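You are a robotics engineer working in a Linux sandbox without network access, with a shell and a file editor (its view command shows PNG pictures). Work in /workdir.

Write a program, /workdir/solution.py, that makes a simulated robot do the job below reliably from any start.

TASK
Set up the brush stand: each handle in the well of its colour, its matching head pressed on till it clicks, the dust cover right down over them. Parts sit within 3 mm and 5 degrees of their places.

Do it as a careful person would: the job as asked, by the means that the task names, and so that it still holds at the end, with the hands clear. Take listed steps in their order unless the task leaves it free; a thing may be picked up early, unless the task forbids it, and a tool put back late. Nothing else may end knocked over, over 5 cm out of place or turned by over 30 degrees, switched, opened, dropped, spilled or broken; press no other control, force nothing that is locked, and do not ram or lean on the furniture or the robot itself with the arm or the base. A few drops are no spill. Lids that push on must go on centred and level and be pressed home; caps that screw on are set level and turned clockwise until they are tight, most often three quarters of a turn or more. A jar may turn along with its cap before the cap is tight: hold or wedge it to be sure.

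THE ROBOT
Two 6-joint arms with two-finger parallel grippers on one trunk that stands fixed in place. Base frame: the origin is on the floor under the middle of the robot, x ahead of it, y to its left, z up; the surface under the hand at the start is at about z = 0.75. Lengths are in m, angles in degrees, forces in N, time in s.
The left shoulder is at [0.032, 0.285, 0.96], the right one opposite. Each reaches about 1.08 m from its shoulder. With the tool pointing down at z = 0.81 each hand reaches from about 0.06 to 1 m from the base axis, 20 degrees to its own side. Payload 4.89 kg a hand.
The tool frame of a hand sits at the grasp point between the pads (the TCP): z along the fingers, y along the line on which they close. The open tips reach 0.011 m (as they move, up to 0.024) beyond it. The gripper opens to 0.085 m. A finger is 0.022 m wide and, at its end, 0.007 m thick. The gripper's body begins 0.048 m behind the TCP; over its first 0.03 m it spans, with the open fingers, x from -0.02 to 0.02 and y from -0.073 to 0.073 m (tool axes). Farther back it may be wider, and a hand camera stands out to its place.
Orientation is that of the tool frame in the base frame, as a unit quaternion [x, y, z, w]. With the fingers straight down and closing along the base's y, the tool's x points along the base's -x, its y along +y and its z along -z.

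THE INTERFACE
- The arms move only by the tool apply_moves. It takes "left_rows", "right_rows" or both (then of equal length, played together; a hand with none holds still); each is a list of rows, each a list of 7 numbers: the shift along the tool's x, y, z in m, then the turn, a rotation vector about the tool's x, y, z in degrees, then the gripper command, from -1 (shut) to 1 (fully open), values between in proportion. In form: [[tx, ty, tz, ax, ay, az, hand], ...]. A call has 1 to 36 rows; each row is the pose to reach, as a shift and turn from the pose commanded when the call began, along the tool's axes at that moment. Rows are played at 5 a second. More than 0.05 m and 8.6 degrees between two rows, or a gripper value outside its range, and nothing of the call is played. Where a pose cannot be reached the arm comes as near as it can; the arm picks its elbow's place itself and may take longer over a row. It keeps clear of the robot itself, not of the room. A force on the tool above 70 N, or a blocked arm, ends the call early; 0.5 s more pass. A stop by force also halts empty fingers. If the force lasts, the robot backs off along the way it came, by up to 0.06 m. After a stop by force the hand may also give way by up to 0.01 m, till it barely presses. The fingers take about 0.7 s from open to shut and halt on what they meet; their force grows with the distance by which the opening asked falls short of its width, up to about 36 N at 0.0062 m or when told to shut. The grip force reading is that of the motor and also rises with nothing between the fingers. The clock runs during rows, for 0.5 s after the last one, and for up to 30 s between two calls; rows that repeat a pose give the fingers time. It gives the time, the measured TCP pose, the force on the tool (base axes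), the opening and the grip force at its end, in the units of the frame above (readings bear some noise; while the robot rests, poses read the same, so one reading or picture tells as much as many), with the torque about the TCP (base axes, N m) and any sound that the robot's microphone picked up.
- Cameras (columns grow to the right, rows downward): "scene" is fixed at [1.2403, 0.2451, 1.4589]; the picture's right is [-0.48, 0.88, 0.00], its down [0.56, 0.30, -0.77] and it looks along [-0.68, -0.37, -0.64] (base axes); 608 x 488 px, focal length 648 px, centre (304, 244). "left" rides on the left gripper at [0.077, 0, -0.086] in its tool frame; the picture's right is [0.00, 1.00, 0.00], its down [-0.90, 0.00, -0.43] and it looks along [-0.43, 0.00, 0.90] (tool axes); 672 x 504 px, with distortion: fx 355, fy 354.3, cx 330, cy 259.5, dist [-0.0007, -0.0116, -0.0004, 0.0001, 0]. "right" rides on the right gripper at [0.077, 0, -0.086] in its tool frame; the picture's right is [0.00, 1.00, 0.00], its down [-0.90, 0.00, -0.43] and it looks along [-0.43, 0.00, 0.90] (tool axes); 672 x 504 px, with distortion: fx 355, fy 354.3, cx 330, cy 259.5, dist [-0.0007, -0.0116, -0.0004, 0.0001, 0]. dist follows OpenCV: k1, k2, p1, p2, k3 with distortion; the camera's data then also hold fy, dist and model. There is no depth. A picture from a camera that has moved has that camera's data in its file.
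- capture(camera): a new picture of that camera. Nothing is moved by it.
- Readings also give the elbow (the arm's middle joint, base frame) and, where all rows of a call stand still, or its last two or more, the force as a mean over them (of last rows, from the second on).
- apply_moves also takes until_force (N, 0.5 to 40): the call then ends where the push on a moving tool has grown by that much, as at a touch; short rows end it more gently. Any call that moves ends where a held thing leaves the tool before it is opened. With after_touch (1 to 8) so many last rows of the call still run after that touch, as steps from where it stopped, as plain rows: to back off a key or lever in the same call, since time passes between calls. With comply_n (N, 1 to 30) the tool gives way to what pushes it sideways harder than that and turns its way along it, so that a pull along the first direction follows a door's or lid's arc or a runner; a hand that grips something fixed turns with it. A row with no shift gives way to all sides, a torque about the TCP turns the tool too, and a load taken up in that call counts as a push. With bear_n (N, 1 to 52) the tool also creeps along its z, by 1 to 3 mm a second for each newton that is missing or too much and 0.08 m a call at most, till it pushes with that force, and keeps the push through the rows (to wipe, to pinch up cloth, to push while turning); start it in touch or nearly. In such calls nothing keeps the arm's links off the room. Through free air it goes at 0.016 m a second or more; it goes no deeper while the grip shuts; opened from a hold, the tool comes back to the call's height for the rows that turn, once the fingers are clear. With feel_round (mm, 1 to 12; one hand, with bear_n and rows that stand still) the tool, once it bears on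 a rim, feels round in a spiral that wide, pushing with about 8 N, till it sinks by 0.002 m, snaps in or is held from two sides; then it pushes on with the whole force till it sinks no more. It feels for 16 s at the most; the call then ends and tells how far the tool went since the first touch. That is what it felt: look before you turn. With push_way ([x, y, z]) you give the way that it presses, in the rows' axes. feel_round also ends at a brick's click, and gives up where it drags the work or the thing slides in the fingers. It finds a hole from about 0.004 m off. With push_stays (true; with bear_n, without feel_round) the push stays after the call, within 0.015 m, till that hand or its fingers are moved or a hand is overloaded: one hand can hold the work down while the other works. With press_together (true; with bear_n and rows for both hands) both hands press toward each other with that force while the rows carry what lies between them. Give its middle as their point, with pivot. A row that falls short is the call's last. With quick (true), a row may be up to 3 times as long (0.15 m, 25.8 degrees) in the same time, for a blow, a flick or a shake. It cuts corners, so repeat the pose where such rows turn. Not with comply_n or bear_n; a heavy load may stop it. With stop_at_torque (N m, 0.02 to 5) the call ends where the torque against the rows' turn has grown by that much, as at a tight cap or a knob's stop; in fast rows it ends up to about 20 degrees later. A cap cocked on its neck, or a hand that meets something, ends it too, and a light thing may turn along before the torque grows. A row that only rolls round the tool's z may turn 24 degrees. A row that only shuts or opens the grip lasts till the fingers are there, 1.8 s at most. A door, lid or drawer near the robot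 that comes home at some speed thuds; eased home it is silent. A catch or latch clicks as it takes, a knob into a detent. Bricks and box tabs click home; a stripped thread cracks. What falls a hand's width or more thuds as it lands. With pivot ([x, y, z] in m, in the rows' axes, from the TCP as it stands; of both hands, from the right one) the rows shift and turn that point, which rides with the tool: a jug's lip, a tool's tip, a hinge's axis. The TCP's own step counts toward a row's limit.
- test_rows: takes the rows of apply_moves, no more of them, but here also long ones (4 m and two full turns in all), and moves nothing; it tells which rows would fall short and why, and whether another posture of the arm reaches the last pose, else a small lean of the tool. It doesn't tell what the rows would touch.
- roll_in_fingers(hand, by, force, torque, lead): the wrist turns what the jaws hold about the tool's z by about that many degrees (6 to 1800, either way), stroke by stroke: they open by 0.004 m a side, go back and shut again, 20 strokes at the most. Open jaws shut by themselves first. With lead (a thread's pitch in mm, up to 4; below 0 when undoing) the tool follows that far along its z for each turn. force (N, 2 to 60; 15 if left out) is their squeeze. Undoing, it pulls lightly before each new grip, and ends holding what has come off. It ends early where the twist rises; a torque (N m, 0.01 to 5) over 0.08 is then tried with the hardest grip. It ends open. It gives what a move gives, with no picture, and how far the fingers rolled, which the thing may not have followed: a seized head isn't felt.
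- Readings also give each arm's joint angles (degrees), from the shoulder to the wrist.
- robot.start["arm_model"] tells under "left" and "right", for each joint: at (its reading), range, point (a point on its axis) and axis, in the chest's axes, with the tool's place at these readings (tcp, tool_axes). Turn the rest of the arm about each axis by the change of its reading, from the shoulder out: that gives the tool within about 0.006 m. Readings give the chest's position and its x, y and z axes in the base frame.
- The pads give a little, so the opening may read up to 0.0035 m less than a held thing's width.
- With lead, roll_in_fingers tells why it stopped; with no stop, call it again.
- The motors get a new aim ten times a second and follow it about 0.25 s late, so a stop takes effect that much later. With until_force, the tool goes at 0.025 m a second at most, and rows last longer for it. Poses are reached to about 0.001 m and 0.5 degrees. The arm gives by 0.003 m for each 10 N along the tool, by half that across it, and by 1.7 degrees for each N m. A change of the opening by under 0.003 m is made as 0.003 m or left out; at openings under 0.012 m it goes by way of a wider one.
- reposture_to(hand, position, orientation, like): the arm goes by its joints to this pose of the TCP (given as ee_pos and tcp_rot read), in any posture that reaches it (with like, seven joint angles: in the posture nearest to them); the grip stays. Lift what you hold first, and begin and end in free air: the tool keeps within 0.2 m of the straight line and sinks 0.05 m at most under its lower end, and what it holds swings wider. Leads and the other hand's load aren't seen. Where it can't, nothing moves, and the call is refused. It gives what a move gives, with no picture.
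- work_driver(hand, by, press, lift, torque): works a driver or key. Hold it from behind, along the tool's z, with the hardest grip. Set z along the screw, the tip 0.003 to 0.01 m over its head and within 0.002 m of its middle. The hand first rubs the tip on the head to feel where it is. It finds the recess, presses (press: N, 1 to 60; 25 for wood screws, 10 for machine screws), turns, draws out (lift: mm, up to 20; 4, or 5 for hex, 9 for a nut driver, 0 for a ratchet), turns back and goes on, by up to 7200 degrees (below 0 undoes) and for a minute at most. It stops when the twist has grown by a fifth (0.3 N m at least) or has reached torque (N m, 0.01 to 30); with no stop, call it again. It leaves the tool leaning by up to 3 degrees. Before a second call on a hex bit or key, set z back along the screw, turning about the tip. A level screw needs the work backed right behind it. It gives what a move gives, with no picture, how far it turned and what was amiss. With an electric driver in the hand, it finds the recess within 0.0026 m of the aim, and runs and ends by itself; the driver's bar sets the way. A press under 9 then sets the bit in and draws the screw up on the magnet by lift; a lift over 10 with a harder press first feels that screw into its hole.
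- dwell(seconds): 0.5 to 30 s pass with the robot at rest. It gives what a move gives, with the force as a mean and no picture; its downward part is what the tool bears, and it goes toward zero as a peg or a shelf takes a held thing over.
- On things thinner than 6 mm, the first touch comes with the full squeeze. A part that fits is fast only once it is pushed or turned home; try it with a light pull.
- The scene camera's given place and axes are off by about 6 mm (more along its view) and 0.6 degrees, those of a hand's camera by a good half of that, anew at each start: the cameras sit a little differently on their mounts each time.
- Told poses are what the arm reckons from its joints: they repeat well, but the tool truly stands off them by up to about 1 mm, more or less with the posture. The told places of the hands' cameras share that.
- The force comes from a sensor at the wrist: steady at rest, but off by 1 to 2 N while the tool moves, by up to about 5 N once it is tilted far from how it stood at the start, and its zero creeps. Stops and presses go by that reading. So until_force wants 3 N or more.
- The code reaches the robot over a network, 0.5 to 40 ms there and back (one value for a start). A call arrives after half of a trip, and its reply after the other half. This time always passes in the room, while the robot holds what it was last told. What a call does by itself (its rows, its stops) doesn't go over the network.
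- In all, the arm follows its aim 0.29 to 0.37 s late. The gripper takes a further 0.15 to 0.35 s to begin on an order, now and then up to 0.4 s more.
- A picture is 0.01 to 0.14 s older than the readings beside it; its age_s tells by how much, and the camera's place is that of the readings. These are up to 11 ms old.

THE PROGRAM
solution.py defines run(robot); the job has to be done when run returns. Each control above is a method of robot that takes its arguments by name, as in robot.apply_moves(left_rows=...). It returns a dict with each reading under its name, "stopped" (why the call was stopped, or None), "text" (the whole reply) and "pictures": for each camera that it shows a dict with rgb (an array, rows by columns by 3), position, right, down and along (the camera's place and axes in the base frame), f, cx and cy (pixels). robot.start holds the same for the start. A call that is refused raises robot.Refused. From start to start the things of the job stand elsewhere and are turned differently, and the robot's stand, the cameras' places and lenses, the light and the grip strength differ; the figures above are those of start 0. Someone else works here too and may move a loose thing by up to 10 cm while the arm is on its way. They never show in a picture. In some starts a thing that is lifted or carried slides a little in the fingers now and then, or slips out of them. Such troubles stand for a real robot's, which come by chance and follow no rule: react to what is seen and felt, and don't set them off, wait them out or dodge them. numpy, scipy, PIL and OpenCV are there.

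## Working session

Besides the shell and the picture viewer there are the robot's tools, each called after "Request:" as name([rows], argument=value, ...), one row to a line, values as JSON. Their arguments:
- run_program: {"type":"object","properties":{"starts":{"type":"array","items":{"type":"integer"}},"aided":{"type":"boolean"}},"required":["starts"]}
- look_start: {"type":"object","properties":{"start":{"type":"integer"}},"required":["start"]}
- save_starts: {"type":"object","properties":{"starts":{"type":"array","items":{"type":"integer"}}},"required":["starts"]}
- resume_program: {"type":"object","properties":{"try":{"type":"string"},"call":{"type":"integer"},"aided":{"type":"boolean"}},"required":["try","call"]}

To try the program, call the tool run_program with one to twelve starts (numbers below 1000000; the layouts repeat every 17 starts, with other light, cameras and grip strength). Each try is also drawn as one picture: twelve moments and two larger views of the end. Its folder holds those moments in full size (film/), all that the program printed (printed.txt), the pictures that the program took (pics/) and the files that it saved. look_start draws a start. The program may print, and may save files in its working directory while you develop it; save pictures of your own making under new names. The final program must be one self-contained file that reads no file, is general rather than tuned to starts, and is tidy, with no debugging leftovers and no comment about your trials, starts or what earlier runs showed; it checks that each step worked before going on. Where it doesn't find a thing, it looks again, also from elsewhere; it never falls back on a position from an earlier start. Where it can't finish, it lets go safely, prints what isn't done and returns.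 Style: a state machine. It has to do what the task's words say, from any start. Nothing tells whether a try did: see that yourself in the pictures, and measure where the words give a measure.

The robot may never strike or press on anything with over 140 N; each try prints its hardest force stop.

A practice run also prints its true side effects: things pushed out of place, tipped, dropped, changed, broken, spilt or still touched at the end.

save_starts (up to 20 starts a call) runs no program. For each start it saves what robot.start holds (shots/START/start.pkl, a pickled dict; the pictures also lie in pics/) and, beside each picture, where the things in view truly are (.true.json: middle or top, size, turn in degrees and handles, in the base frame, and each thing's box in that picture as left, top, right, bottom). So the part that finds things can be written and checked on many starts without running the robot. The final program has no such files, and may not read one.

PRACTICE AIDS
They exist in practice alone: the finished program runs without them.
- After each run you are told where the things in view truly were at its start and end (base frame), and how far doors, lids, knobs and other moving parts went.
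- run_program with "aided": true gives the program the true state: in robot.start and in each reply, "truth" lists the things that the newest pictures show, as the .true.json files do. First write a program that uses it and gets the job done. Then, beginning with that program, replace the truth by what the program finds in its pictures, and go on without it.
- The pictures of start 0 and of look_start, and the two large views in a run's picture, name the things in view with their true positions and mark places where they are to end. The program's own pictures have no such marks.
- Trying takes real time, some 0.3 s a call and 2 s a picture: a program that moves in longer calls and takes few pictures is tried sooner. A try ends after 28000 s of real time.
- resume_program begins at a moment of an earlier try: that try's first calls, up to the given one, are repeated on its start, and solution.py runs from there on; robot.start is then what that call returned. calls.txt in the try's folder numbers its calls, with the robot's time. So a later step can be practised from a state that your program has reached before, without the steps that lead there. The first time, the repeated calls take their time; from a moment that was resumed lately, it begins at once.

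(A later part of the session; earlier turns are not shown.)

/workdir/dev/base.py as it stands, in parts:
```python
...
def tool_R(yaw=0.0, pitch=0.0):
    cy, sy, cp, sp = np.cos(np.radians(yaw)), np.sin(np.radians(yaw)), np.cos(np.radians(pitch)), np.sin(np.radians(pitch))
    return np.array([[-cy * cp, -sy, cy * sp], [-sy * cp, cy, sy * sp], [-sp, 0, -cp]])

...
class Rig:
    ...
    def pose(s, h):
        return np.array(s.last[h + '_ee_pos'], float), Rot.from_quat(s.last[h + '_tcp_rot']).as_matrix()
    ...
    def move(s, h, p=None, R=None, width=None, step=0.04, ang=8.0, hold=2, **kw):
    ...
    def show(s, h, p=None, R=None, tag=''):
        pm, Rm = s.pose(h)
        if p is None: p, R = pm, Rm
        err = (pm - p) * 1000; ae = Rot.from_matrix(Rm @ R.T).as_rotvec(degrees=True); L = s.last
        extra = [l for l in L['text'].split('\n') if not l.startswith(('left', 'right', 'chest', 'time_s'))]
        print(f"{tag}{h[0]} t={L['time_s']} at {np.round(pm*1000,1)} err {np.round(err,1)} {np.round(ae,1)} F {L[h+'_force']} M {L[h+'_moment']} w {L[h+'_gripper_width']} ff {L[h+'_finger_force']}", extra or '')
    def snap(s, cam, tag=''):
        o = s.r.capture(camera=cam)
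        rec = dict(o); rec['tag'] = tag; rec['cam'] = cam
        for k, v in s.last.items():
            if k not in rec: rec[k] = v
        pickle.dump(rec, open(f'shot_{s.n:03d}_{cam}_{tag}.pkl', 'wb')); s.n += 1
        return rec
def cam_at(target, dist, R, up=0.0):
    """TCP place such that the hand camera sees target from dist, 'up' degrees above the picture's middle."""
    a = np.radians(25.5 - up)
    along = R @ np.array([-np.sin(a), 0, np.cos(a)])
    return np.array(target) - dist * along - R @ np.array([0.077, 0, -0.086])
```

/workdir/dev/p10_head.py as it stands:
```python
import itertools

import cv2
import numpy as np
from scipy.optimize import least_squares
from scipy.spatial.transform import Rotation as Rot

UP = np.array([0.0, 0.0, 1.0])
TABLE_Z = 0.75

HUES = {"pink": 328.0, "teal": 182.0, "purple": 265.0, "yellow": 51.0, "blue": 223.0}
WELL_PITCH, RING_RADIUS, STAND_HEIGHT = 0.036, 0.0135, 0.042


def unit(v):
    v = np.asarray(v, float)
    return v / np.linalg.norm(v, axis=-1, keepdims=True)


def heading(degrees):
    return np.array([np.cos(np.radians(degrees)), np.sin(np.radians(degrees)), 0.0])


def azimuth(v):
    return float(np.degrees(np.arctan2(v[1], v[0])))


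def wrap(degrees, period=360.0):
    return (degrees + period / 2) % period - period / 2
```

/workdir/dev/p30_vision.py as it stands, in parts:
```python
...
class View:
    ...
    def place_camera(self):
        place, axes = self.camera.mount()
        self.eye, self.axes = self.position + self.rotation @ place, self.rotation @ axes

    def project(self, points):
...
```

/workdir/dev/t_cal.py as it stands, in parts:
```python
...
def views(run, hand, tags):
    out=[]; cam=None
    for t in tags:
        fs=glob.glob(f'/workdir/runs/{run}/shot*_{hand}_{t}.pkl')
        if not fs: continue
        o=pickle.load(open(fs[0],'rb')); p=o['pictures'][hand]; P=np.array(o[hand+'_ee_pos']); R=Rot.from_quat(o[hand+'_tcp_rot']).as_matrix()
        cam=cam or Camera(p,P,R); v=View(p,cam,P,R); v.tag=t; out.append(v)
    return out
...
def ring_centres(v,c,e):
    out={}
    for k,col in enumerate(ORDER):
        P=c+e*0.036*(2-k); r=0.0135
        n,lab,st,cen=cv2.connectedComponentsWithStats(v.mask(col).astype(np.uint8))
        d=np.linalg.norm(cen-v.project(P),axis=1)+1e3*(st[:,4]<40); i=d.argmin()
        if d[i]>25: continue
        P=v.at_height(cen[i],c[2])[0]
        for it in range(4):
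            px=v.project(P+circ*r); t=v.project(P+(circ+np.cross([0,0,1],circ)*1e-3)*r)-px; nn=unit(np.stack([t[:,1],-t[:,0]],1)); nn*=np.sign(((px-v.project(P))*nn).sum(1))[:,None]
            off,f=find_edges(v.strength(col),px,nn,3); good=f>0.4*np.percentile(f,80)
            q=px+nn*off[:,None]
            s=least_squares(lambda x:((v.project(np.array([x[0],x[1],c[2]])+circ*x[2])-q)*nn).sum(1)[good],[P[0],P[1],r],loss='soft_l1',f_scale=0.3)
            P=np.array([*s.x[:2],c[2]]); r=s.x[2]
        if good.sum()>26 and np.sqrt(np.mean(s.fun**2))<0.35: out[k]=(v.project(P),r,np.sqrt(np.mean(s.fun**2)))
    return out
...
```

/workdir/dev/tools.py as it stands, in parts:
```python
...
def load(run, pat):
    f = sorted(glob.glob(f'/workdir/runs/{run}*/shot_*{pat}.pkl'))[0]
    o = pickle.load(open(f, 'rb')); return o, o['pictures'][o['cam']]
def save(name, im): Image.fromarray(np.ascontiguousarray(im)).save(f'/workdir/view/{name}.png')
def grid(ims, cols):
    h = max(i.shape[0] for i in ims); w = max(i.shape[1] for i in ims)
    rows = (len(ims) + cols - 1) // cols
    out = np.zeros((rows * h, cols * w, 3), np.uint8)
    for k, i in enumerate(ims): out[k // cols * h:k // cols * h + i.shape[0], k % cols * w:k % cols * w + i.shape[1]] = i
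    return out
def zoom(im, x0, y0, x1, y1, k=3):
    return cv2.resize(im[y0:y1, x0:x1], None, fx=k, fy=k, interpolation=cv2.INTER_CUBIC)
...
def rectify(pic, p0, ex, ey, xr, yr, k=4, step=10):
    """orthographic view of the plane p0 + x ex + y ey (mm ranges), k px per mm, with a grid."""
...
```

```bash
cd /workdir/dev; sed -i 's/WELL_PITCH, RING_RADIUS, STAND_HEIGHT = 0.036, 0.0135/WELL_PITCH, RING_RADIUS, STAND_HEIGHT = 0.038, 0.0134/' p10_head.py; sed -i 's/e\*0.036\*(2-k)/e*0.038*(2-k)/' t_cal.py; cat >> t_cal.py <<'E'
def calib(run, hand, tags, extra=()):
    T=pickle.load(open(f'/workdir/runs/{run}/truth.pkl','rb')); s=[t for t in T if t['name']=='brush stand'][0]
    c=np.array(s['centre'])+[0,0,0.021]; e=heading(s['yaw'])
    V=views(run,hand,list(tags)+list(extra)); cam=V[0].camera; W=[v for v in V if v.tag in tags]
    obs=[ring_centres(v,c,e) for v in W]
    def res(x):
        cam.correction=x[:6]; out=[]
        for v,o in zip(W,obs):
            v.place_camera()
            for k,(px,_,_) in o.items(): out+=list(v.project(x[6:9]+heading(x[9])*0.038*(2-k))-px)
        return np.r_[out,x[:3]/0.004*0.3,x[3:6]/0.008*0.3,(x[6:9]-c)/0.0005*0.3]
    x=least_squares(res,np.r_[np.zeros(6),c,s['yaw']]).x; res(x)
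    for v in V: v.place_camera()
    by={}
    for t in T: by.setdefault(t['name'],[]).append(t)
    return {v.tag:v for v in V},x[6:9],heading(x[9]),by
def pic(v,gamma=1.0): return dict(rgb=(255*(v.rgb/255.)**gamma).astype(np.uint8),position=v.eye,right=v.axes[:,0],down=v.axes[:,1],along=v.axes[:,2],f=v.focal[0],fy=v.focal[1],cx=v.centre[0],cy=v.centre[1],dist=v.dist)
E
python3 - <<'E'
from t_cal import *
V,c,e,by=calib('004_start8','right',['stand_a','stand_b','stand_c','stand_d','stand_e'],['heads_a','heads_b','heads_c'])
n=np.cross(UP,e)
a=rectify(pic(V['stand_e']),c,e,n,(-120,120),(-50,50),4)
b=rectify(pic(V['stand_b']),c-n*0.026,e,-UP,(-120,120),(-10,50),4)
b2=rectify(pic(V['stand_b']),c-n*0.035,e,-UP,(-120,120),(10,55),4)
hb=by['brush head board'][0]; e2=heading(hb['yaw']); n2=np.cross(UP,e2)
d=rectify(pic(V['heads_a']),[*hb['centre'][:2],0.766],e2,n2,(-120,120),(-40,40),4)
L,c,e,by=calib('004_start8','left',['surveyL','lstand_a','lstand_b'],['handles_a','handles_b','cover_a','cover_b'])
h=np.mean([t['centre'] for t in by['brush handle']],0); e3=heading(by['brush handle'][0]['yaw'])
f=rectify(pic(L['handles_a']),[*h[:2],0.758],e3,-UP,(-60,60),(-100,10),6)
cv=by['dust cover'][0]
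g=rectify(pic(L['cover_b']),[*cv['centre'][:2],0.908],e3,np.cross(UP,e3),(-120,120),(-50,50),3)
g2=rectify(pic(L['handles_a']),[*cv['centre'][:2],0.908],e3,-UP,(-60,60),(-30,10),6)
l=np.vstack([a,b,b2,d]); r=np.vstack([f,g,g2]); r=np.pad(r,((0,max(0,l.shape[0]-r.shape[0])),(0,0),(0,0)));l=np.pad(l,((0,r.shape[0]-l.shape[0]),(0,0),(0,0)))
save('a',np.hstack([l,r]))
E
```

```text
(no output)
```

View /workdir/view/a.png

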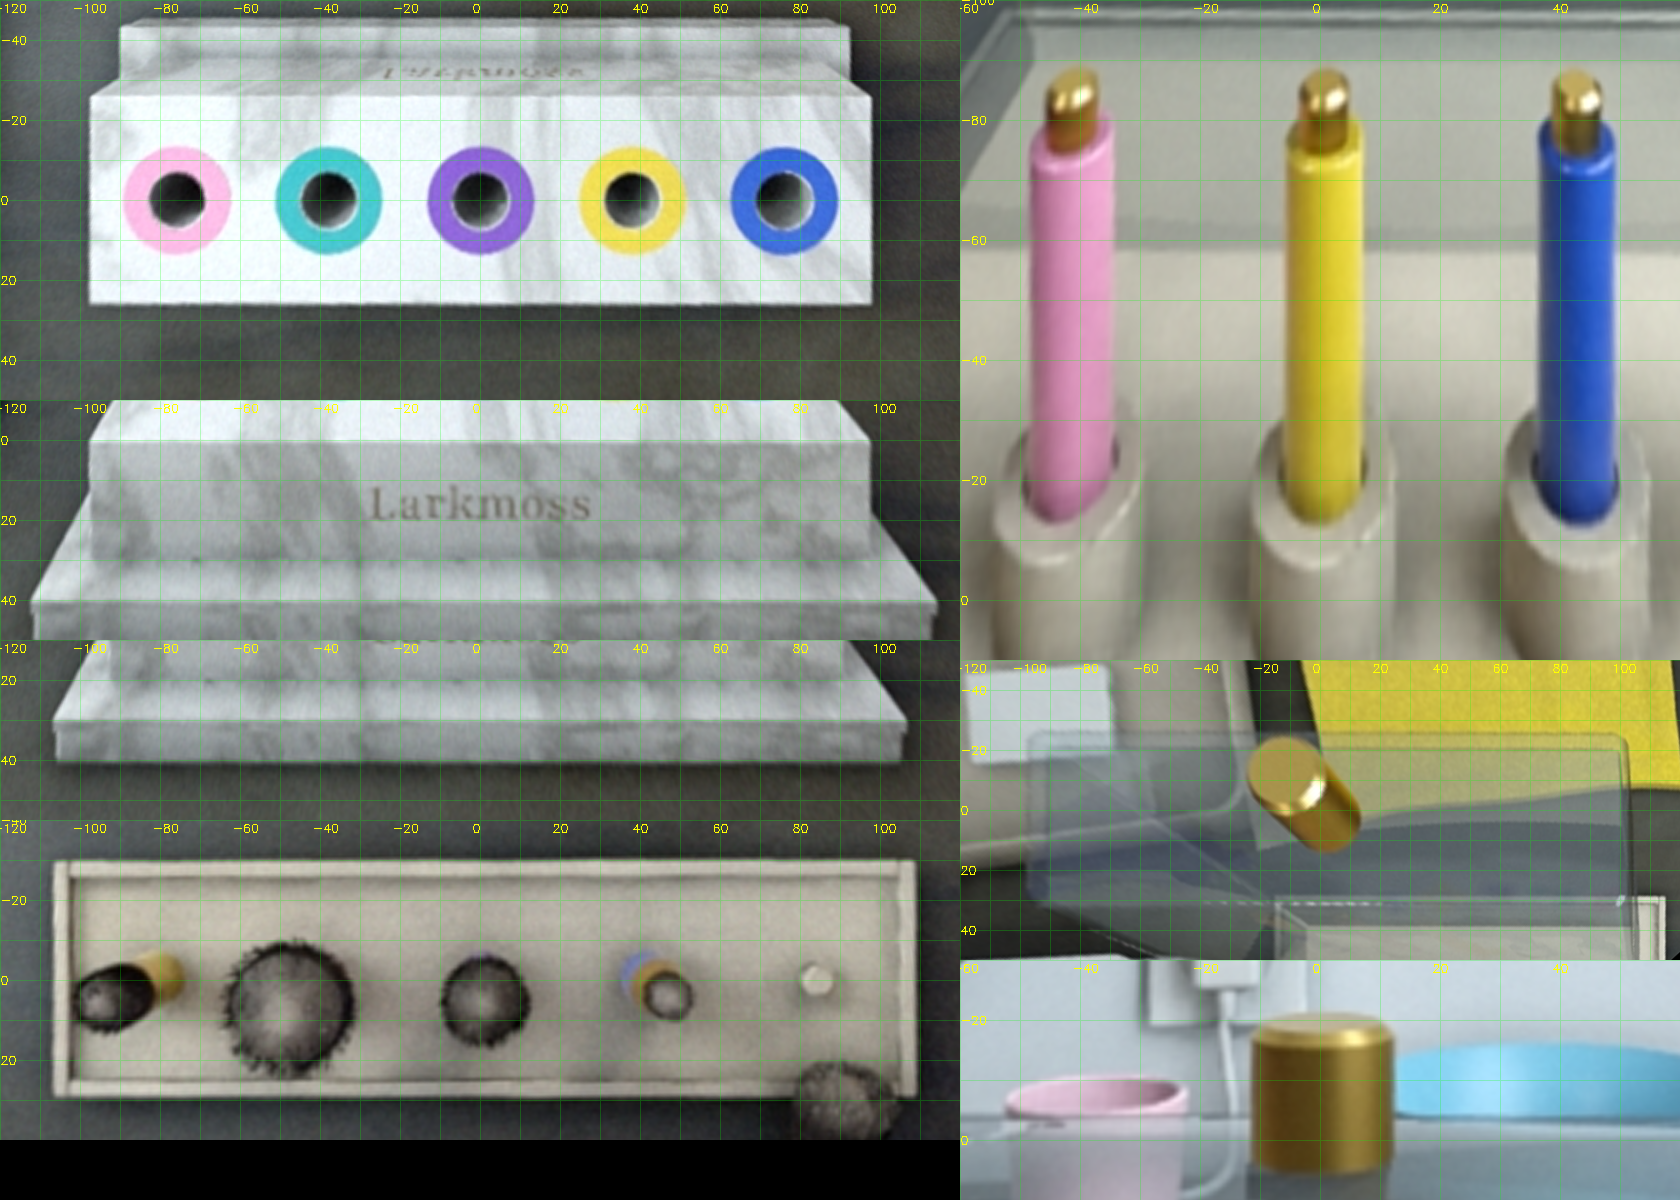

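```bash
cd /workdir/dev
cat > exp1.py <<'E'
def run(robot):
    g = Rig(robot)
    by = {}
    for t in robot.start['truth']: by.setdefault(t['name'], []).append(t)
    pickle.dump(robot.start['truth'], open('truth.pkl', 'wb'))
    Z = np.array([0, 0, 1.0]); h = 'right'
    s = by['brush stand'][0]; stand = np.array(s['centre']) + [0.0002, -0.0004, 0.021]; a = np.radians(s['yaw'] - 0.38); e = np.array([np.cos(a), np.sin(a), 0])
    well = {c: stand + e * 0.038 * (2 - k) for k, c in enumerate(['blue', 'yellow', 'purple', 'teal', 'pink'])}
    H = dict(zip(['purple', 'pink', 'yellow', 'blue', 'teal'], sorted([np.array(t['centre']) for t in by['brush handle']], key=lambda p: p[1])))
    heads = {c: np.array(by[n + ' brush head'][0]['centre']) for c, n in zip(['pink', 'teal', 'purple', 'yellow', 'blue'], ['powder', 'blusher', 'contour', 'blending', 'shader'])}
    g.quiet = True
    g.move('left', [0.5, 0.45, 1.08], tool_R(0, 10))
    for d, yaw, pit, tag in [(0.24, 0, 0, 'a'), (0.22, 0, 35, 'b'), (0.22, 55, 15, 'c'), (0.22, -45, 15, 'd')]:
        R = tool_R(yaw, pit); g.move(h, cam_at(stand, d, R, 8), R); g.snap(h, 'stand_' + tag)
    # bristle profile of the powder head
    R = tool_R(102, 0); c = heads['pink']
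    g.move(h, [c[0], c[1], 0.92], R, width=0.045)
    for tip in [0.812, 0.80, 0.785]:
        g.move(h, [c[0], c[1], tip + 0.023], R, width=0.045, step=0.02)
        g.move(h, width=0.0, hold=6); g.show(h, tag=f'powder tip {tip} ')
        g.move(h, width=0.045, hold=3)
    g.move(h, [c[0], c[1], 0.93], R)
    for col in ['blue', 'pink']:
        R = tool_R(8, 35); gp = np.array([*H[col][:2], 0.818]); p = gp - 0.012 * R[:, 2]
        g.move(h, p - 0.07 * R[:, 2] + 0.06 * Z, R, width=0.024); g.move(h, p - 0.05 * R[:, 2], R); g.snap(h, 'prehandle_' + col)
        g.move(h, p, R, step=0.015); g.move(h, p, R); g.move(h, width=0, hold=5); g.show(h, tag='handle ')
        g.snap(h, 'inhand0_' + col)
        g.move(h, p + 0.04 * Z, R, step=0.01); g.move(h, p + 0.11 * Z, R); g.show(h, tag='lifted ')
        R2 = tool_R(0, 35); q = np.array([*well[col][:2], 0.792 + 0.06]) - 0.012 * R2[:, 2]
        g.move(h, q + 0.07 * Z, R2); g.move(h, q + 0.008 * Z, R2); g.move(h, q + 0.004 * Z, R2); g.show(h, q + 0.004 * Z, R2, 'above well '); g.snap(h, 'abovewell_' + col)
        g.move(h, q - 0.045 * Z, R2, step=0.004, until_force=6); g.show(h, q, R2, 'down ')
        g.snap(h, 'inwell_' + col)
        g.move(h, width=0.022, hold=4); g.show(h, q, R2, 'open ')
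        g.move(h, g.pose(h)[0] - 0.06 * R2[:, 2], R2, step=0.015); g.snap(h, 'placed_' + col)
        g.move(h, g.pose(h)[0] + 0.06 * Z, R2)
    for col in ['blue', 'pink']:
        R = tool_R(12, 55); gp = np.array([*heads[col][:2], 0.758 + 0.014]); p = gp - 0.016 * R[:, 2]
        g.move(h, p - 0.07 * R[:, 2] + 0.08 * Z, R, width=0.022); g.move(h, p - 0.05 * R[:, 2], R); g.snap(h, 'prehead_' + col)
        g.move(h, p, R, step=0.01, until_force=8); g.show(h, p, R, 'at head '); g.move(h, p, R); g.move(h, width=0, hold=5); g.show(h, tag='head ')
        g.snap(h, 'headinhand0_' + col)
        g.move(h, p + 0.02 * Z, R, step=0.005); g.show(h, tag='off peg '); g.move(h, p + 0.13 * Z, R); g.snap(h, 'headinhand1_' + col)
        R2 = tool_R(0, 55); q = np.array([*well[col][:2], 0.85 + 0.014]) - 0.016 * R2[:, 2]
        g.move(h, q + 0.04 * Z, R2); g.move(h, q + 0.008 * Z, R2); g.move(h, q + 0.004 * Z, R2); g.show(h, q, R2, 'above spigot '); g.snap(h, 'abovespigot_' + col)
        g.move(h, q - 0.03 * Z, R2, step=0.002, until_force=4); g.show(h, q, R2, 'touch '); g.snap(h, 'touch_' + col)
        for k in range(9):
            g.move(h, g.pose(h)[0] - 0.001 * Z, R2, hold=1); g.show(h, q, R2, 'press ')
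            if g.last[h + '_force'][2] > 32: break
        g.snap(h, 'pressed_' + col)
        g.move(h, g.pose(h)[0] + Z * g.last[h + '_force'][2] * 0.0002, R2); g.show(h, q, R2, 'relaxed ')
        g.move(h, width=0.022, hold=4)
        g.move(h, g.pose(h)[0] - 0.06 * R2[:, 2], R2, step=0.015); g.snap(h, 'headplaced_' + col)
        g.move(h, g.pose(h)[0] + 0.06 * Z, R2)
E
cat base.py exp1.py > ../solution.py
```

```text
(no output)
```

Request:
run_program(starts=[0], aided=true)

```text
start 0: the program ran to its end; ended at 168 s after 120 calls; force stops 0; side effects: none; picture: runs/005_start0/film.png
truly, at the start (base frame, m): brush stand middle [0.846, -0.128, 0.771], turned -91.0 degrees; brush handle middle [0.733, 0.1, 0.801], turned 98.0 degrees; brush handle middle [0.715, 0.224, 0.801], turned 98.0 degrees; brush handle middle [0.739, 0.058, 0.801], turned 98.0 degrees; brush handle middle [0.727, 0.141, 0.801], turned 98.0 degrees; brush handle middle [0.721, 0.183, 0.801], turned 98.0 degrees; dust cover middle [0.816, 0.154, 0.843], turned 98.0 degrees; powder brush head middle [0.717, -0.306, 0.788], turned 102.0 degrees; blusher brush head middle [0.743, -0.43, 0.785], turned 102.0 degrees; contour brush head middle [0.726, -0.348, 0.782], turned 102.0 degrees; blending brush head middle [0.708, -0.265, 0.781], turned 102.0 degrees; shader brush head middle [0.734, -0.389, 0.778], turned 102.0 degrees; brush head board middle [0.726, -0.348, 0.758], turned -78.0 degrees; handle board middle [0.777, 0.148, 0.765], turned -82.0 degrees; brush pot middle [0.965, -0.275, 0.798], turned -90.0 degrees
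truly, at the end (base frame, m): brush stand middle [0.846, -0.128, 0.771], turned -91.0 degrees; brush handle middle [0.848, -0.052, 0.805], turned 90.0 degrees; brush handle middle [0.715, 0.224, 0.801], turned 98.0 degrees; brush handle middle [0.739, 0.058, 0.801], turned 98.0 degrees; brush handle middle [0.727, 0.141, 0.801], turned 98.0 degrees; brush handle middle [0.844, -0.205, 0.805], turned 90.0 degrees; dust cover middle [0.816, 0.154, 0.843], turned 98.0 degrees; powder brush head middle [0.848, -0.052, 0.875], turned 90.0 degrees; blusher brush head middle [0.743, -0.43, 0.785], turned 102.0 degrees; contour brush head middle [0.726, -0.348, 0.782], turned 102.0 degrees; blending brush head middle [0.708, -0.266, 0.781], turned 102.0 degrees; shader brush head middle [0.844, -0.204, 0.866], turned 89.0 degrees; handle board middle [0.776, 0.148, 0.765], turned -82.0 degrees; swatch tile middle [0.995, -0.08, 0.757], turned -86.0 degrees; vanity tray middle [0.995, -0.08, 0.761], turned -90.0 degrees; brush pot middle [0.965, -0.275, 0.798], turned -90.0 degrees
truly, parts that move: top desk drawer slides from 0 (shut) to 343 (open) mm: 0 at the start, 0 to 0 on the way, 0 at the end; pencil drawer slides from 0 (shut) to 190 (open) mm: 68 at the start, 68 to 68 on the way, 68 at the end
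 -308.9  781.4] err [ 0.  -0.2  0.2] [ 0.1  0.3 -0.4] F [-0.9, 0.3, -0.4] M [-0.07, -0.19, -0.14] w 0.022 ff 0.1 
head r t=140.8 at [ 704.1 -309.   781.4] err [0. 0. 0.] [0. 0. 0.] F [-1.0, 0.5, -0.3] M [-0.09, -0.2, -0.18] w 0.0164 ff 35.8 
off peg r t=142.7 at [ 704.3 -309.   801.1] err [0. 0. 0.] [0. 0. 0.] F [-0.9, 0.5, -0.7] M [-0.07, -0.21, -0.17] w 0.0164 ff 36.1 
above spigot r t=149.4 at [835.  -53.  876.5] err [ 0.1 -0.6  3.3] [-0.  -0.1  0.3] F [-1.1, 0.7, 0.0] M [-0.09, -0.17, -0.15] w 0.0164 ff 36.4 
r t=151.3 at [834.6 -52.2 869.9] err [-0.3  0.2 26.7] [-0.1 -0.2  0.2] F [-0.8, 0.4, 1.0] M [-0.07, -0.22, -0.13] w 0.0164 ff 35.8 ["stopped in row 7 (right hand): the force on the tool changed by as much as was asked; the commanded pose now lies on the row's line, as far along as the tool got"]
touch r t=151.3 at [834.6 -52.2 869.9] err [-0.3  0.2 -3.3] [-0.1 -0.2  0.2] F [-0.8, 0.4, 1.0] M [-0.07, -0.22, -0.13] w 0.0164 ff 35.8 ["stopped in row 7 (right hand): the force on the tool changed by as much as was asked; the commanded pose now lies on the row's line, as far along as the tool got"]
press r t=152.4 at [834.6 -52.1 870. ] err [-0.3  0.3 -3.2] [ 0.2  0.2 -0.2] F [-1.0, 0.6, 2.4] M [-0.09, -0.25, -0.15] w 0.0164 ff 35.9 
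press r t=153.4 at [834.5 -51.9 869.9] err [-0.4  0.5 -3.3] [ 0.2  0.2 -0.2] F [-0.8, 0.6, 3.9] M [-0.08, -0.24, -0.15] w 0.0164 ff 35.8 
press r t=154.5 at [834.6 -52.5 869.4] err [-0.3 -0.1 -3.8] [-0.2 -0.3  0.3] F [-1.1, 0.6, 5.5] M [-0.08, -0.28, -0.14] w 0.0164 ff 35.6 
press r t=155.5 at [834.8 -52.  869.2] err [-0.1  0.4 -4. ] [ 0.1 -0.1 -0.2] F [-1.1, 1.2, 6.9] M [-0.13, -0.31, -0.2] w 0.0164 ff 35.6 
press r t=156.5 at [834.8 -52.  869.2] err [-0.1  0.4 -4. ] [ 0.1 -0.1 -0.2] F [-1.2, 0.9, 6.7] M [-0.1, -0.34, -0.16] w 0.0164 ff 35.8 
press r t=157.6 at [834.7 -52.1 867.9] err [-0.2  0.3 -5.3] [-0.1 -0.   0.2] F [-1.4, 1.0, 7.3] M [-0.11, -0.37, -0.17] w 0.0164 ff 35.7 
press r t=158.6 at [834.6 -51.9 867.6] err [-0.3  0.5 -5.6] [-0.  -0.   0.3] F [-1.4, 0.8, 8.5] M [-0.1, -0.37, -0.16] w 0.0164 ff 34.9 
press r t=159.7 at [835.  -52.4 867.3] err [ 0.1  0.  -5.9] [-0.1 -0.3 -0.3] F [-1.3, 0.8, 10.1] M [-0.08, -0.38, -0.14] w 0.0164 ff 36.1 
press r t=160.7 at [834.9 -52.3 867.1] err [-0.   0.1 -6.1] [-0.1  0.2  0.2] F [-1.2, 1.1, 10.5] M [-0.11, -0.37, -0.19] w 0.0164 ff 35.3 
relaxed r t=162.0 at [834.6 -51.7 867.1] err [-0.3  0.7 -6.1] [ 0.1 -0.2 -0.4] F [-1.3, 0.8, 7.6] M [-0.11, -0.36, -0.17] w 0.0164 ff 36.2
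```

```bash
cd /workdir; head -42 runs/005_start0/printed.txt | grep -v "^r t=" | sed 's/ M \[[^]]*\]//; s/stopped in row.*/STOP/' | cut -c1-190; cd dev; python3 -c "
from tools import *
save('a',grid([zoom(load('005',t)[1]['rgb'],200,130,470,420,2) for t in ['inhand0_blue','abovewell_blue','prehead_pink','headinhand0_pink','abovespigot_blue','pressed_blue','abovespigot_pink','headplaced_pink']],4))
"
```

```text
powder tip 0.812 r t=23.2 at [ 718.3 -306.1  842. ] err [0. 0. 0.] [0. 0. 0.] F [-0.6, -0.2, 12.6] w 0.0 ff 26.0 
powder tip 0.8 r t=29.6 at [ 715.3 -306.5  816.7] err [0. 0. 0.] [0. 0. 0.] F [0.2, -0.1, 0.4] w 0.0308 ff 34.8 
powder tip 0.785 r t=35.3 at [ 717.1 -305.5  807.5] err [0. 0. 0.] [0. 0. 0.] F [0.1, 0.0, 0.3] w 0.0304 ff 35.7 
handle r t=49.7 at [714.5 182.3 828.6] err [0. 0. 0.] [0. 0. 0.] F [-0.8, 0.5, -0.3] w 0.0128 ff 36.2 
lifted r t=53.0 at [714.1 181.  938.1] err [0. 0. 0.] [0. 0. 0.] F [-0.7, 0.6, -0.4] w 0.0128 ff 36.0 
above well r t=58.9 at [ 837.2 -203.8  866.3] err [-0.3  0.6  0.5] [-0.1 -0.2  0.3] F [-0.6, 0.4, -0.1] w 0.0128 ff 36.4 
down r t=61.8 at [ 837.3 -204.4  832.5] err [ -0.2  -0.  -29.3] [-0.2  0.1 -0.1] F [-0.5, 0.6, 1.1] w 0.0128 ff 36.0 ["STOP
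open r t=63.9 at [ 837.3 -204.3  832.6] err [ -0.2   0.1 -29.2] [-0.2 -0.  -0.1] F [-0.6, 0.9, 0.2] w 0.0224 ff 0.0 
handle r t=76.8 at [726.7  98.5 828.5] err [0. 0. 0.] [0. 0. 0.] F [-1.0, 0.6, -0.2] w 0.0128 ff 35.6 
lifted r t=80.1 at [726.2  99.5 938. ] err [0. 0. 0.] [0. 0. 0.] F [-1.1, 0.7, -0.8] w 0.0128 ff 35.5 
above well r t=84.8 at [841.6 -52.4 865.8] err [ 0.5  0.  -0. ] [-0.3 -0.4  0. ] F [-1.0, 0.7, -0.4] w 0.0128 ff 35.5 
down r t=87.6 at [841.2 -52.2 832.5] err [  0.1   0.2 -29.3] [ 0.  -0.2  0. ] F [0.2, 0.7, 0.9] w 0.0128 ff 35.8 ["STOP
open r t=89.7 at [840.2 -52.7 832.7] err [ -0.9  -0.3 -29.1] [ 0.  -0.2  0. ] F [-1.0, 0.6, -0.2] w 0.0224 ff 0.1 
at head r t=100.7 at [ 721.6 -391.2  781.4] err [0.4 0.5 0.2] [ 0.  -0.2 -0.1] F [-1.3, 0.8, -0.4] w 0.0224 ff 0.1 
head r t=104.2 at [ 721.4 -392.6  781.3] err [0. 0. 0.] [0. 0. 0.] F [-0.9, 1.0, -0.5] w 0.014 ff 35.6 
off peg r t=106.1 at [ 720.9 -391.2  800.8] err [0. 0. 0.] [0. 0. 0.] F [-1.0, 0.4, -0.7] w 0.014 ff 35.6 
above spigot r t=112.4 at [ 831.5 -204.   877.5] err [0.2 0.4 4.3] [-0.1  0.1  0.1] F [-1.1, 0.5, -0.4] w 0.014 ff 35.5 
touch r t=114.4 at [ 831.6 -204.3  869.9] err [ 0.3  0.1 -3.3] [-0.1 -0.   0.1] F [-1.1, 0.7, 0.4] w 0.014 ff 36.5 ["STOP
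press r t=115.5 at [ 831.5 -204.2  869.8] err [ 0.2  0.2 -3.4] [ 0.1 -0.5 -0.5] F [-1.4, 0.8, 2.1] w 0.014 ff 35.2 
press r t=116.5 at [ 831.2 -204.2  869.2] err [-0.1  0.2 -4. ] [-0.   0.1  0.3] F [-1.2, 0.6, 3.7] w 0.014 ff 36.0 
press r t=117.5 at [ 831.7 -204.8  868.9] err [ 0.4 -0.4 -4.3] [ 0.  -0.   0.2] F [-1.1, 0.8, 5.2] w 0.014 ff 36.1 
press r t=118.6 at [ 831.6 -204.5  868.8] err [ 0.3 -0.1 -4.4] [-0.2  0.1 -0.4] F [-1.1, 0.6, 5.7] w 0.014 ff 35.7 
press r t=119.6 at [ 831.4 -204.5  868.5] err [ 0.1 -0.1 -4.7] [ 0.2 -0.1  0.1] F [-1.0, 0.5, 7.1] w 0.014 ff 35.6 
press r t=120.6 at [ 831.2 -204.4  867.5] err [-0.1 -0.  -5.7] [-0.1 -0.   0.1] F [-0.9, 0.7, 7.6] w 0.014 ff 35.5 
press r t=121.7 at [ 831.1 -204.2  867.1] err [-0.2  0.2 -6.1] [-0.1 -0.2  0.1] F [-0.7, 0.7, 8.7] w 0.014 ff 35.9 
press r t=122.7 at [ 831.5 -204.7  867. ] err [ 0.2 -0.3 -6.2] [-0.1 -0.2  0.1] F [-1.4, 0.7, 9.6] w 0.014 ff 35.3 
press r t=123.7 at [ 831.4 -204.3  866.6] err [ 0.1  0.1 -6.6] [-0.   0.2 -0.4] F [-1.5, 0.7, 11.2] w 0.014 ff 36.2 
relaxed r t=125.0 at [ 831.1 -204.3  866.5] err [-0.2  0.1 -6.7] [ 0.3 -0.   0. ] F [-1.3, 0.7, 8.1] w 0.014 ff 36.0 
at head r t=137.3 at [ 704.2 -308.9  781.4] err [ 0.  -0.2  0.2] [ 0.1  0.3 -0.4] F [-0.9, 0.3, -0.4] w 0.022 ff 0.1 
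head r t=140.8 at [ 704.1 -309.   781.4] err [0. 0. 0.] [0. 0. 0.] F [-1.0, 0.5, -0.3] w 0.0164 ff 35.8 
off peg r t=142.7 at [ 704.3 -309.   801.1] err [0. 0. 0.] [0. 0. 0.] F [-0.9, 0.5, -0.7] w 0.0164 ff 36.1 
above spigot r t=149.4 at [835.  -53.  876.5] err [ 0.1 -0.6  3.3] [-0.  -0.1  0.3] F [-1.1, 0.7, 0.0] w 0.0164 ff 36.4 
touch r t=151.3 at [834.6 -52.2 869.9] err [-0.3  0.2 -3.3] [-0.1 -0.2  0.2] F [-0.8, 0.4, 1.0] w 0.0164 ff 35.8 ["STOP
press r t=152.4 at [834.6 -52.1 870. ] err [-0.3  0.3 -3.2] [ 0.2  0.2 -0.2] F [-1.0, 0.6, 2.4] w 0.0164 ff 35.9 
press r t=153.4 at [834.5 -51.9 869.9] err [-0.4  0.5 -3.3] [ 0.2  0.2 -0.2] F [-0.8, 0.6, 3.9] w 0.0164 ff 35.8 
press r t=154.5 at [834.6 -52.5 869.4] err [-0.3 -0.1 -3.8] [-0.2 -0.3  0.3] F [-1.1, 0.6, 5.5] w 0.0164 ff 35.6 
press r t=155.5 at [834.8 -52.  869.2] err [-0.1  0.4 -4. ] [ 0.1 -0.1 -0.2] F [-1.1, 1.2, 6.9] w 0.0164 ff 35.6 
press r t=156.5 at [834.8 -52.  869.2] err [-0.1  0.4 -4. ] [ 0.1 -0.1 -0.2] F [-1.2, 0.9, 6.7] w 0.0164 ff 35.8 
```

View /workdir/view/a.png

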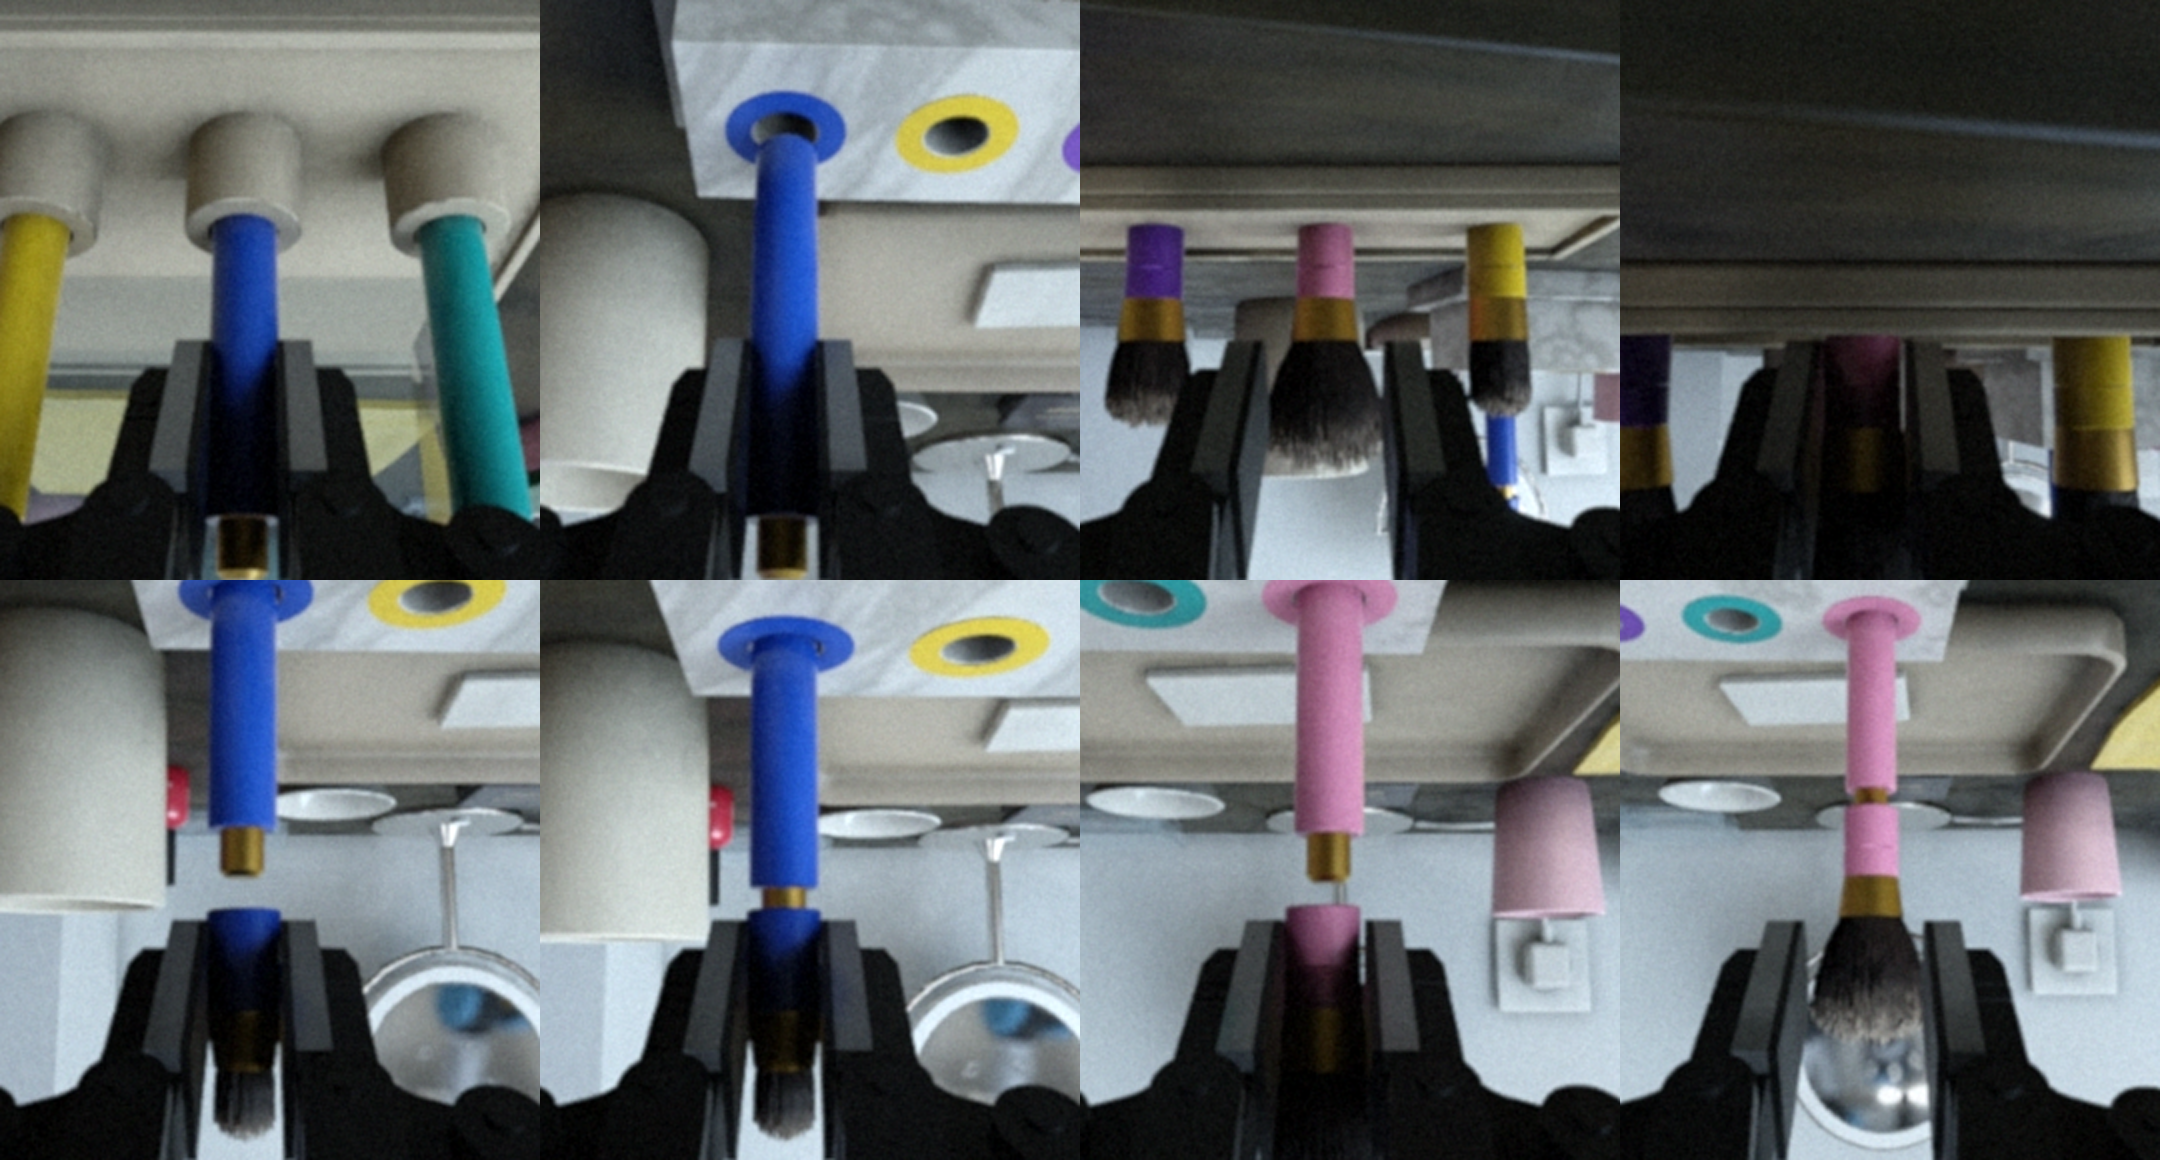

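```bash
cd /workdir; grep -nE " (112|113|114)\.[0-9] s" runs/005_start0/calls.txt; cd dev; cat > exp2.py <<'E'
def run(robot):
    g = Rig(robot, quiet=True); h = 'right'; Z = np.array([0, 0, 1.0]); g.grip[h] = -1
    p0, R = g.pose(h)
    def rel(d, n=1, hold=2, **kw):
        rows = [[*map(float, R.T @ np.array(d) * k / n), 0, 0, 0, g.grip[h]] for k in range(1, n + 1)]
        g.last = robot.apply_moves(right_rows=rows + rows[-1:] * hold, **kw)
    cum = np.zeros(3); out = []
    for d in [[0,0,0],[0,0,0],[.5,0,0],[.5,0,0],[.5,0,0],[-.5,0,0],[-.5,0,0],[-.5,0,0],[0,.5,0],[0,.5,0],[0,.5,0],[0,-.5,0],[0,-.5,0],[0,-.5,0],[0,0,5],[0,0,5],[0,0,-5],[0,0,-5],[0,10,0],[0,-10,0],[0,-10,0],[0,10,0],[0,0,0]]:
        d = np.array(d) / 1000; cum += d; rel(d); p, Rm = g.pose(h)
        print(d * 1000, np.round((p - p0 - cum) * 1000, 1), np.round(Rot.from_matrix(Rm @ R.T).as_rotvec(degrees=True), 1))
    rel([0.002, 0, 0]); rel([0, 0, -0.008], 4, 0, until_force=4); g.show(h, p0, R, 'touch ')
    still = [[0, 0, 0, 0, 0, 0, -1]]
    g.last = robot.apply_moves(right_rows=still * 10, bear_n=10, feel_round=4, push_way=list(map(float, R.T @ -Z))); g.show(h, p0, R, 'feel ')
    g.snap(h, 'felt')
    for f in [14, 18, 22, 26]:
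        g.last = robot.apply_moves(right_rows=still * 6, bear_n=f, push_way=list(map(float, R.T @ -Z))); g.show(h, p0, R, f'bear {f} ')
        print([k for k in g.last if not k.startswith(('left', 'right'))])
    g.snap(h, 'pressed')
    rel([0, 0, 0.004], 4, 2); g.show(h, p0, R, 'pull ')
    g.snap(h, 'pulled')
E
cat base.py exp2.py > ../solution.py
```

```text
71:71 112.4 s apply_moves
72:72 112.5 s capture
73:73 114.4 s apply_moves
74:74 114.4 s capture
```

Request:
resume_program(try="005_start0", call=71, aided=true)

```text
start 0: the program ran to its end; ended at 170 s after 34 calls; force stops 0; side effects: bs blue head is still touched; picture: runs/006_start0/film.png
truly, at the start (base frame, m): brush stand middle [0.846, -0.128, 0.771], turned -91.0 degrees; brush handle middle [0.733, 0.1, 0.801], turned 98.0 degrees; brush handle middle [0.715, 0.224, 0.801], turned 98.0 degrees; brush handle middle [0.739, 0.058, 0.801], turned 98.0 degrees; brush handle middle [0.727, 0.141, 0.801], turned 98.0 degrees; brush handle middle [0.721, 0.183, 0.801], turned 98.0 degrees; dust cover middle [0.816, 0.154, 0.843], turned 98.0 degrees; powder brush head middle [0.717, -0.306, 0.788], turned 102.0 degrees; blusher brush head middle [0.743, -0.43, 0.785], turned 102.0 degrees; contour brush head middle [0.726, -0.348, 0.782], turned 102.0 degrees; blending brush head middle [0.708, -0.265, 0.781], turned 102.0 degrees; shader brush head middle [0.734, -0.389, 0.778], turned 102.0 degrees; brush head board middle [0.726, -0.348, 0.758], turned -78.0 degrees; handle board middle [0.777, 0.148, 0.765], turned -82.0 degrees; brush pot middle [0.965, -0.275, 0.798], turned -90.0 degrees
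truly, at the end (base frame, m): brush stand middle [0.846, -0.128, 0.771], turned -91.0 degrees; brush handle middle [0.848, -0.052, 0.805], turned 90.0 degrees; brush handle middle [0.715, 0.224, 0.801], turned 98.0 degrees; brush handle middle [0.739, 0.058, 0.801], turned 98.0 degrees; brush handle middle [0.727, 0.141, 0.801], turned 98.0 degrees; brush handle middle [0.844, -0.204, 0.805], turned 107.0 degrees; dust cover middle [0.816, 0.154, 0.843], turned 98.0 degrees; blusher brush head middle [0.743, -0.43, 0.785], turned 102.0 degrees; contour brush head middle [0.726, -0.348, 0.782], turned 102.0 degrees; blending brush head middle [0.708, -0.266, 0.781], turned 102.0 degrees; shader brush head middle [0.848, -0.204, 0.869], turned 89.0 degrees; brush pot middle [0.965, -0.275, 0.798], turned -90.0 degrees; brush head board middle [0.726, -0.348, 0.758], turned -78.0 degrees; swatch tile middle [0.995, -0.08, 0.757], turned -86.0 degrees; vanity tray middle [0.995, -0.08, 0.761], turned -90.0 degrees; nail polish cap middle [1.135, -0.26, 0.79], turned -70.0 degrees
truly, parts that move: top desk drawer slides from 0 (shut) to 343 (open) mm: 0 at the start, 0 to 0 on the way, 0 at the end; pencil drawer slides from 0 (shut) to 190 (open) mm: 68 at the start, 68 to 68 on the way, 68 at the end
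0.  0. ] [ 0.3 -0.3  0. ] [-0.1 -0.   0.1]
[0.5 0.  0. ] [-0.2 -0.3  0. ] [-0.1 -0.   0.1]
[-0.5  0.   0. ] [ 0.3 -0.3  0. ] [-0.1 -0.   0.1]
[-0.5  0.   0. ] [ 0.8 -0.3  0. ] [-0.1 -0.   0.1]
[-0.5  0.   0. ] [ 0.3 -0.7  0. ] [-0.1 -0.   0.1]
[0.  0.5 0. ] [-0.1 -0.3  0.1] [-0.1 -0.   0.1]
[0.  0.5 0. ] [-0.1 -0.8  0.1] [-0.1 -0.   0.1]
[0.  0.5 0. ] [0.4 0.1 0.1] [-0.1 -0.   0.1]
[ 0.  -0.5  0. ] [0.4 0.6 0.1] [-0.1 -0.   0.1]
[ 0.  -0.5  0. ] [-0.2 -0.3 -0.1] [-0.1 -0.   0.1]
[ 0.  -0.5  0. ] [-0.2  0.2 -0.1] [-0.1 -0.   0.1]
[0. 0. 5.] [-0.2  0.  -0.1] [-0.1 -0.   0.1]
[0. 0. 5.] [-0.3  0.1  0.1] [-0.1 -0.1  0.1]
[ 0.  0. -5.] [-0.1  0.1  0. ] [0. 0. 0.]
[ 0.  0. -5.] [-0.1  0.1 -0.1] [0. 0. 0.]
[ 0. 10.  0.] [-0.2 -0.1  0.1] [0. 0. 0.]
[  0. -10.   0.] [ 0.   0.  -0.1] [ 0.  -0.1  0. ]
[  0. -10.   0.] [-0.3 -0.5  0. ] [ 0.  -0.1  0. ]
[ 0. 10.  0.] [ 0.3 -0.6  0. ] [0. 0. 0.]
[0. 0. 0.] [ 0.3 -0.7  0.1] [-0.1 -0.1  0.1]
touch r t=143.9 at [ 833.4 -203.9  871.7] err [ 1.8  0.3 -5.9] [ 0.  -0.3  0. ] F [-1.2, 0.5, 0.1] M [-0.06, -0.23, -0.11] w 0.014 ff 36.1 ["stopped in row 4 (right hand): the force on the tool changed by as much as was asked; the commanded pose now lies on the row's line, as far along as the tool got"]
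feel r t=161.1 at [ 832.6 -203.8  871.5] err [ 1.   0.4 -6.1] [-0.1 -0.6 -0.7] F [-1.1, 0.8, 9.1] M [-0.06, -0.29, -0.15] w 0.014 ff 35.8 ['the right tool went since the first touch: [-0.001, 0.0004, -0.0001]']
bear 14 r t=163.0 at [ 832.8 -203.9  871.4] err [ 1.2  0.3 -6.2] [ 0.3 -1.2 -0.3] F [-1.8, 0.6, 13.9] M [-0.07, -0.36, -0.15] w 0.014 ff 35.9 
['stopped', 'text', 'time_s', 'chest position', 'chest axes', 'truth', 'pictures']
bear 18 r t=164.8 at [ 832.9 -203.9  871.3] err [ 1.3  0.3 -6.3] [ 0.4 -1.4 -0.2] F [-2.0, 0.8, 17.9] M [-0.09, -0.37, -0.16] w 0.014 ff 35.0 
['stopped', 'text', 'time_s', 'chest position', 'chest axes', 'truth', 'pictures']
bear 22 r t=166.6 at [ 832.7 -203.5  871.2] err [ 1.1  0.7 -6.4] [ 0.3 -1.5 -0.3] F [-2.0, 0.8, 21.9] M [-0.12, -0.39, -0.17] w 0.014 ff 36.1 
['stopped', 'text', 'time_s', 'chest position', 'chest axes', 'truth', 'pictures']
bear 26 r t=168.5 at [ 833.  -203.7  870.2] err [ 1.4  0.5 -7.4] [ 0.  -1.5 -0.3] F [-1.8, 0.3, 25.1] M [-0.14, -0.47, -0.16] w 0.014 ff 35.8 
['stopped', 'text', 'time_s', 'chest position', 'chest axes', 'truth', 'pictures']
pull r t=170.3 at [ 833.1 -203.9  870.4] err [ 1.5  0.3 -7.2] [ 0.1 -1.1 -0.2] F [-1.6, 0.6, 17.7] M [-0.13, -0.39, -0.17] w 0.014 ff 35.8
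```

```bash
cd /workdir/dev; cat > exp2.py <<'E'
def run(robot):
    g = Rig(robot, quiet=True); h = 'right'; Z = np.array([0, 0, 1.0]); g.grip[h] = -1
    p0, R = g.pose(h)
    def rel(d, n=1, hold=2, **kw):
        rows = [[*map(float, R.T @ np.array(d) * k / n), 0, 0, 0, g.grip[h]] for k in range(1, n + 1)]
        g.last = robot.apply_moves(right_rows=rows + rows[-1:] * hold, **kw)
    for dx, dy in [(0,0),(.7,0),(1.2,0),(1.7,0),(-.7,0),(-1.2,0),(-1.7,0),(0,.8),(0,1.4),(0,-.8),(0,-1.4),(0,0)]:
        q = p0 + [dx / 1000, dy / 1000, 0]
        g.move(h, q + 0.006 * Z, R); g.move(h, q - 0.002 * Z, R); a = g.pose(h)[0]
        rel([0, 0, -0.012], 6, 0, until_force=4); print(np.round((a - p0) * 1000, 1), np.round((g.pose(h)[0] - p0) * 1000, 1), g.last['right_force'])
        if dx == dy == 0 and g.last['time_s'] > 130: break
        g.move(h, g.pose(h)[0] + 0.012 * Z, R)
    for k in range(14):
        rel([0, 0, -0.001], 1, 1); g.show(h, p0, R, 'press ')
        if 'click' in g.last['text']: print(g.last['text'], {k: v for k, v in g.last.items() if not k.startswith(('left', 'right', 'text', 'truth'))})
    g.snap(h, 'pressed')
    for k in range(4): rel([0, 0, 0.003], 2, 2); g.show(h, p0, R, 'pull ')
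    g.snap(h, 'pulled')
E
cat base.py exp2.py > ../solution.py
```

```text
(no output)
```

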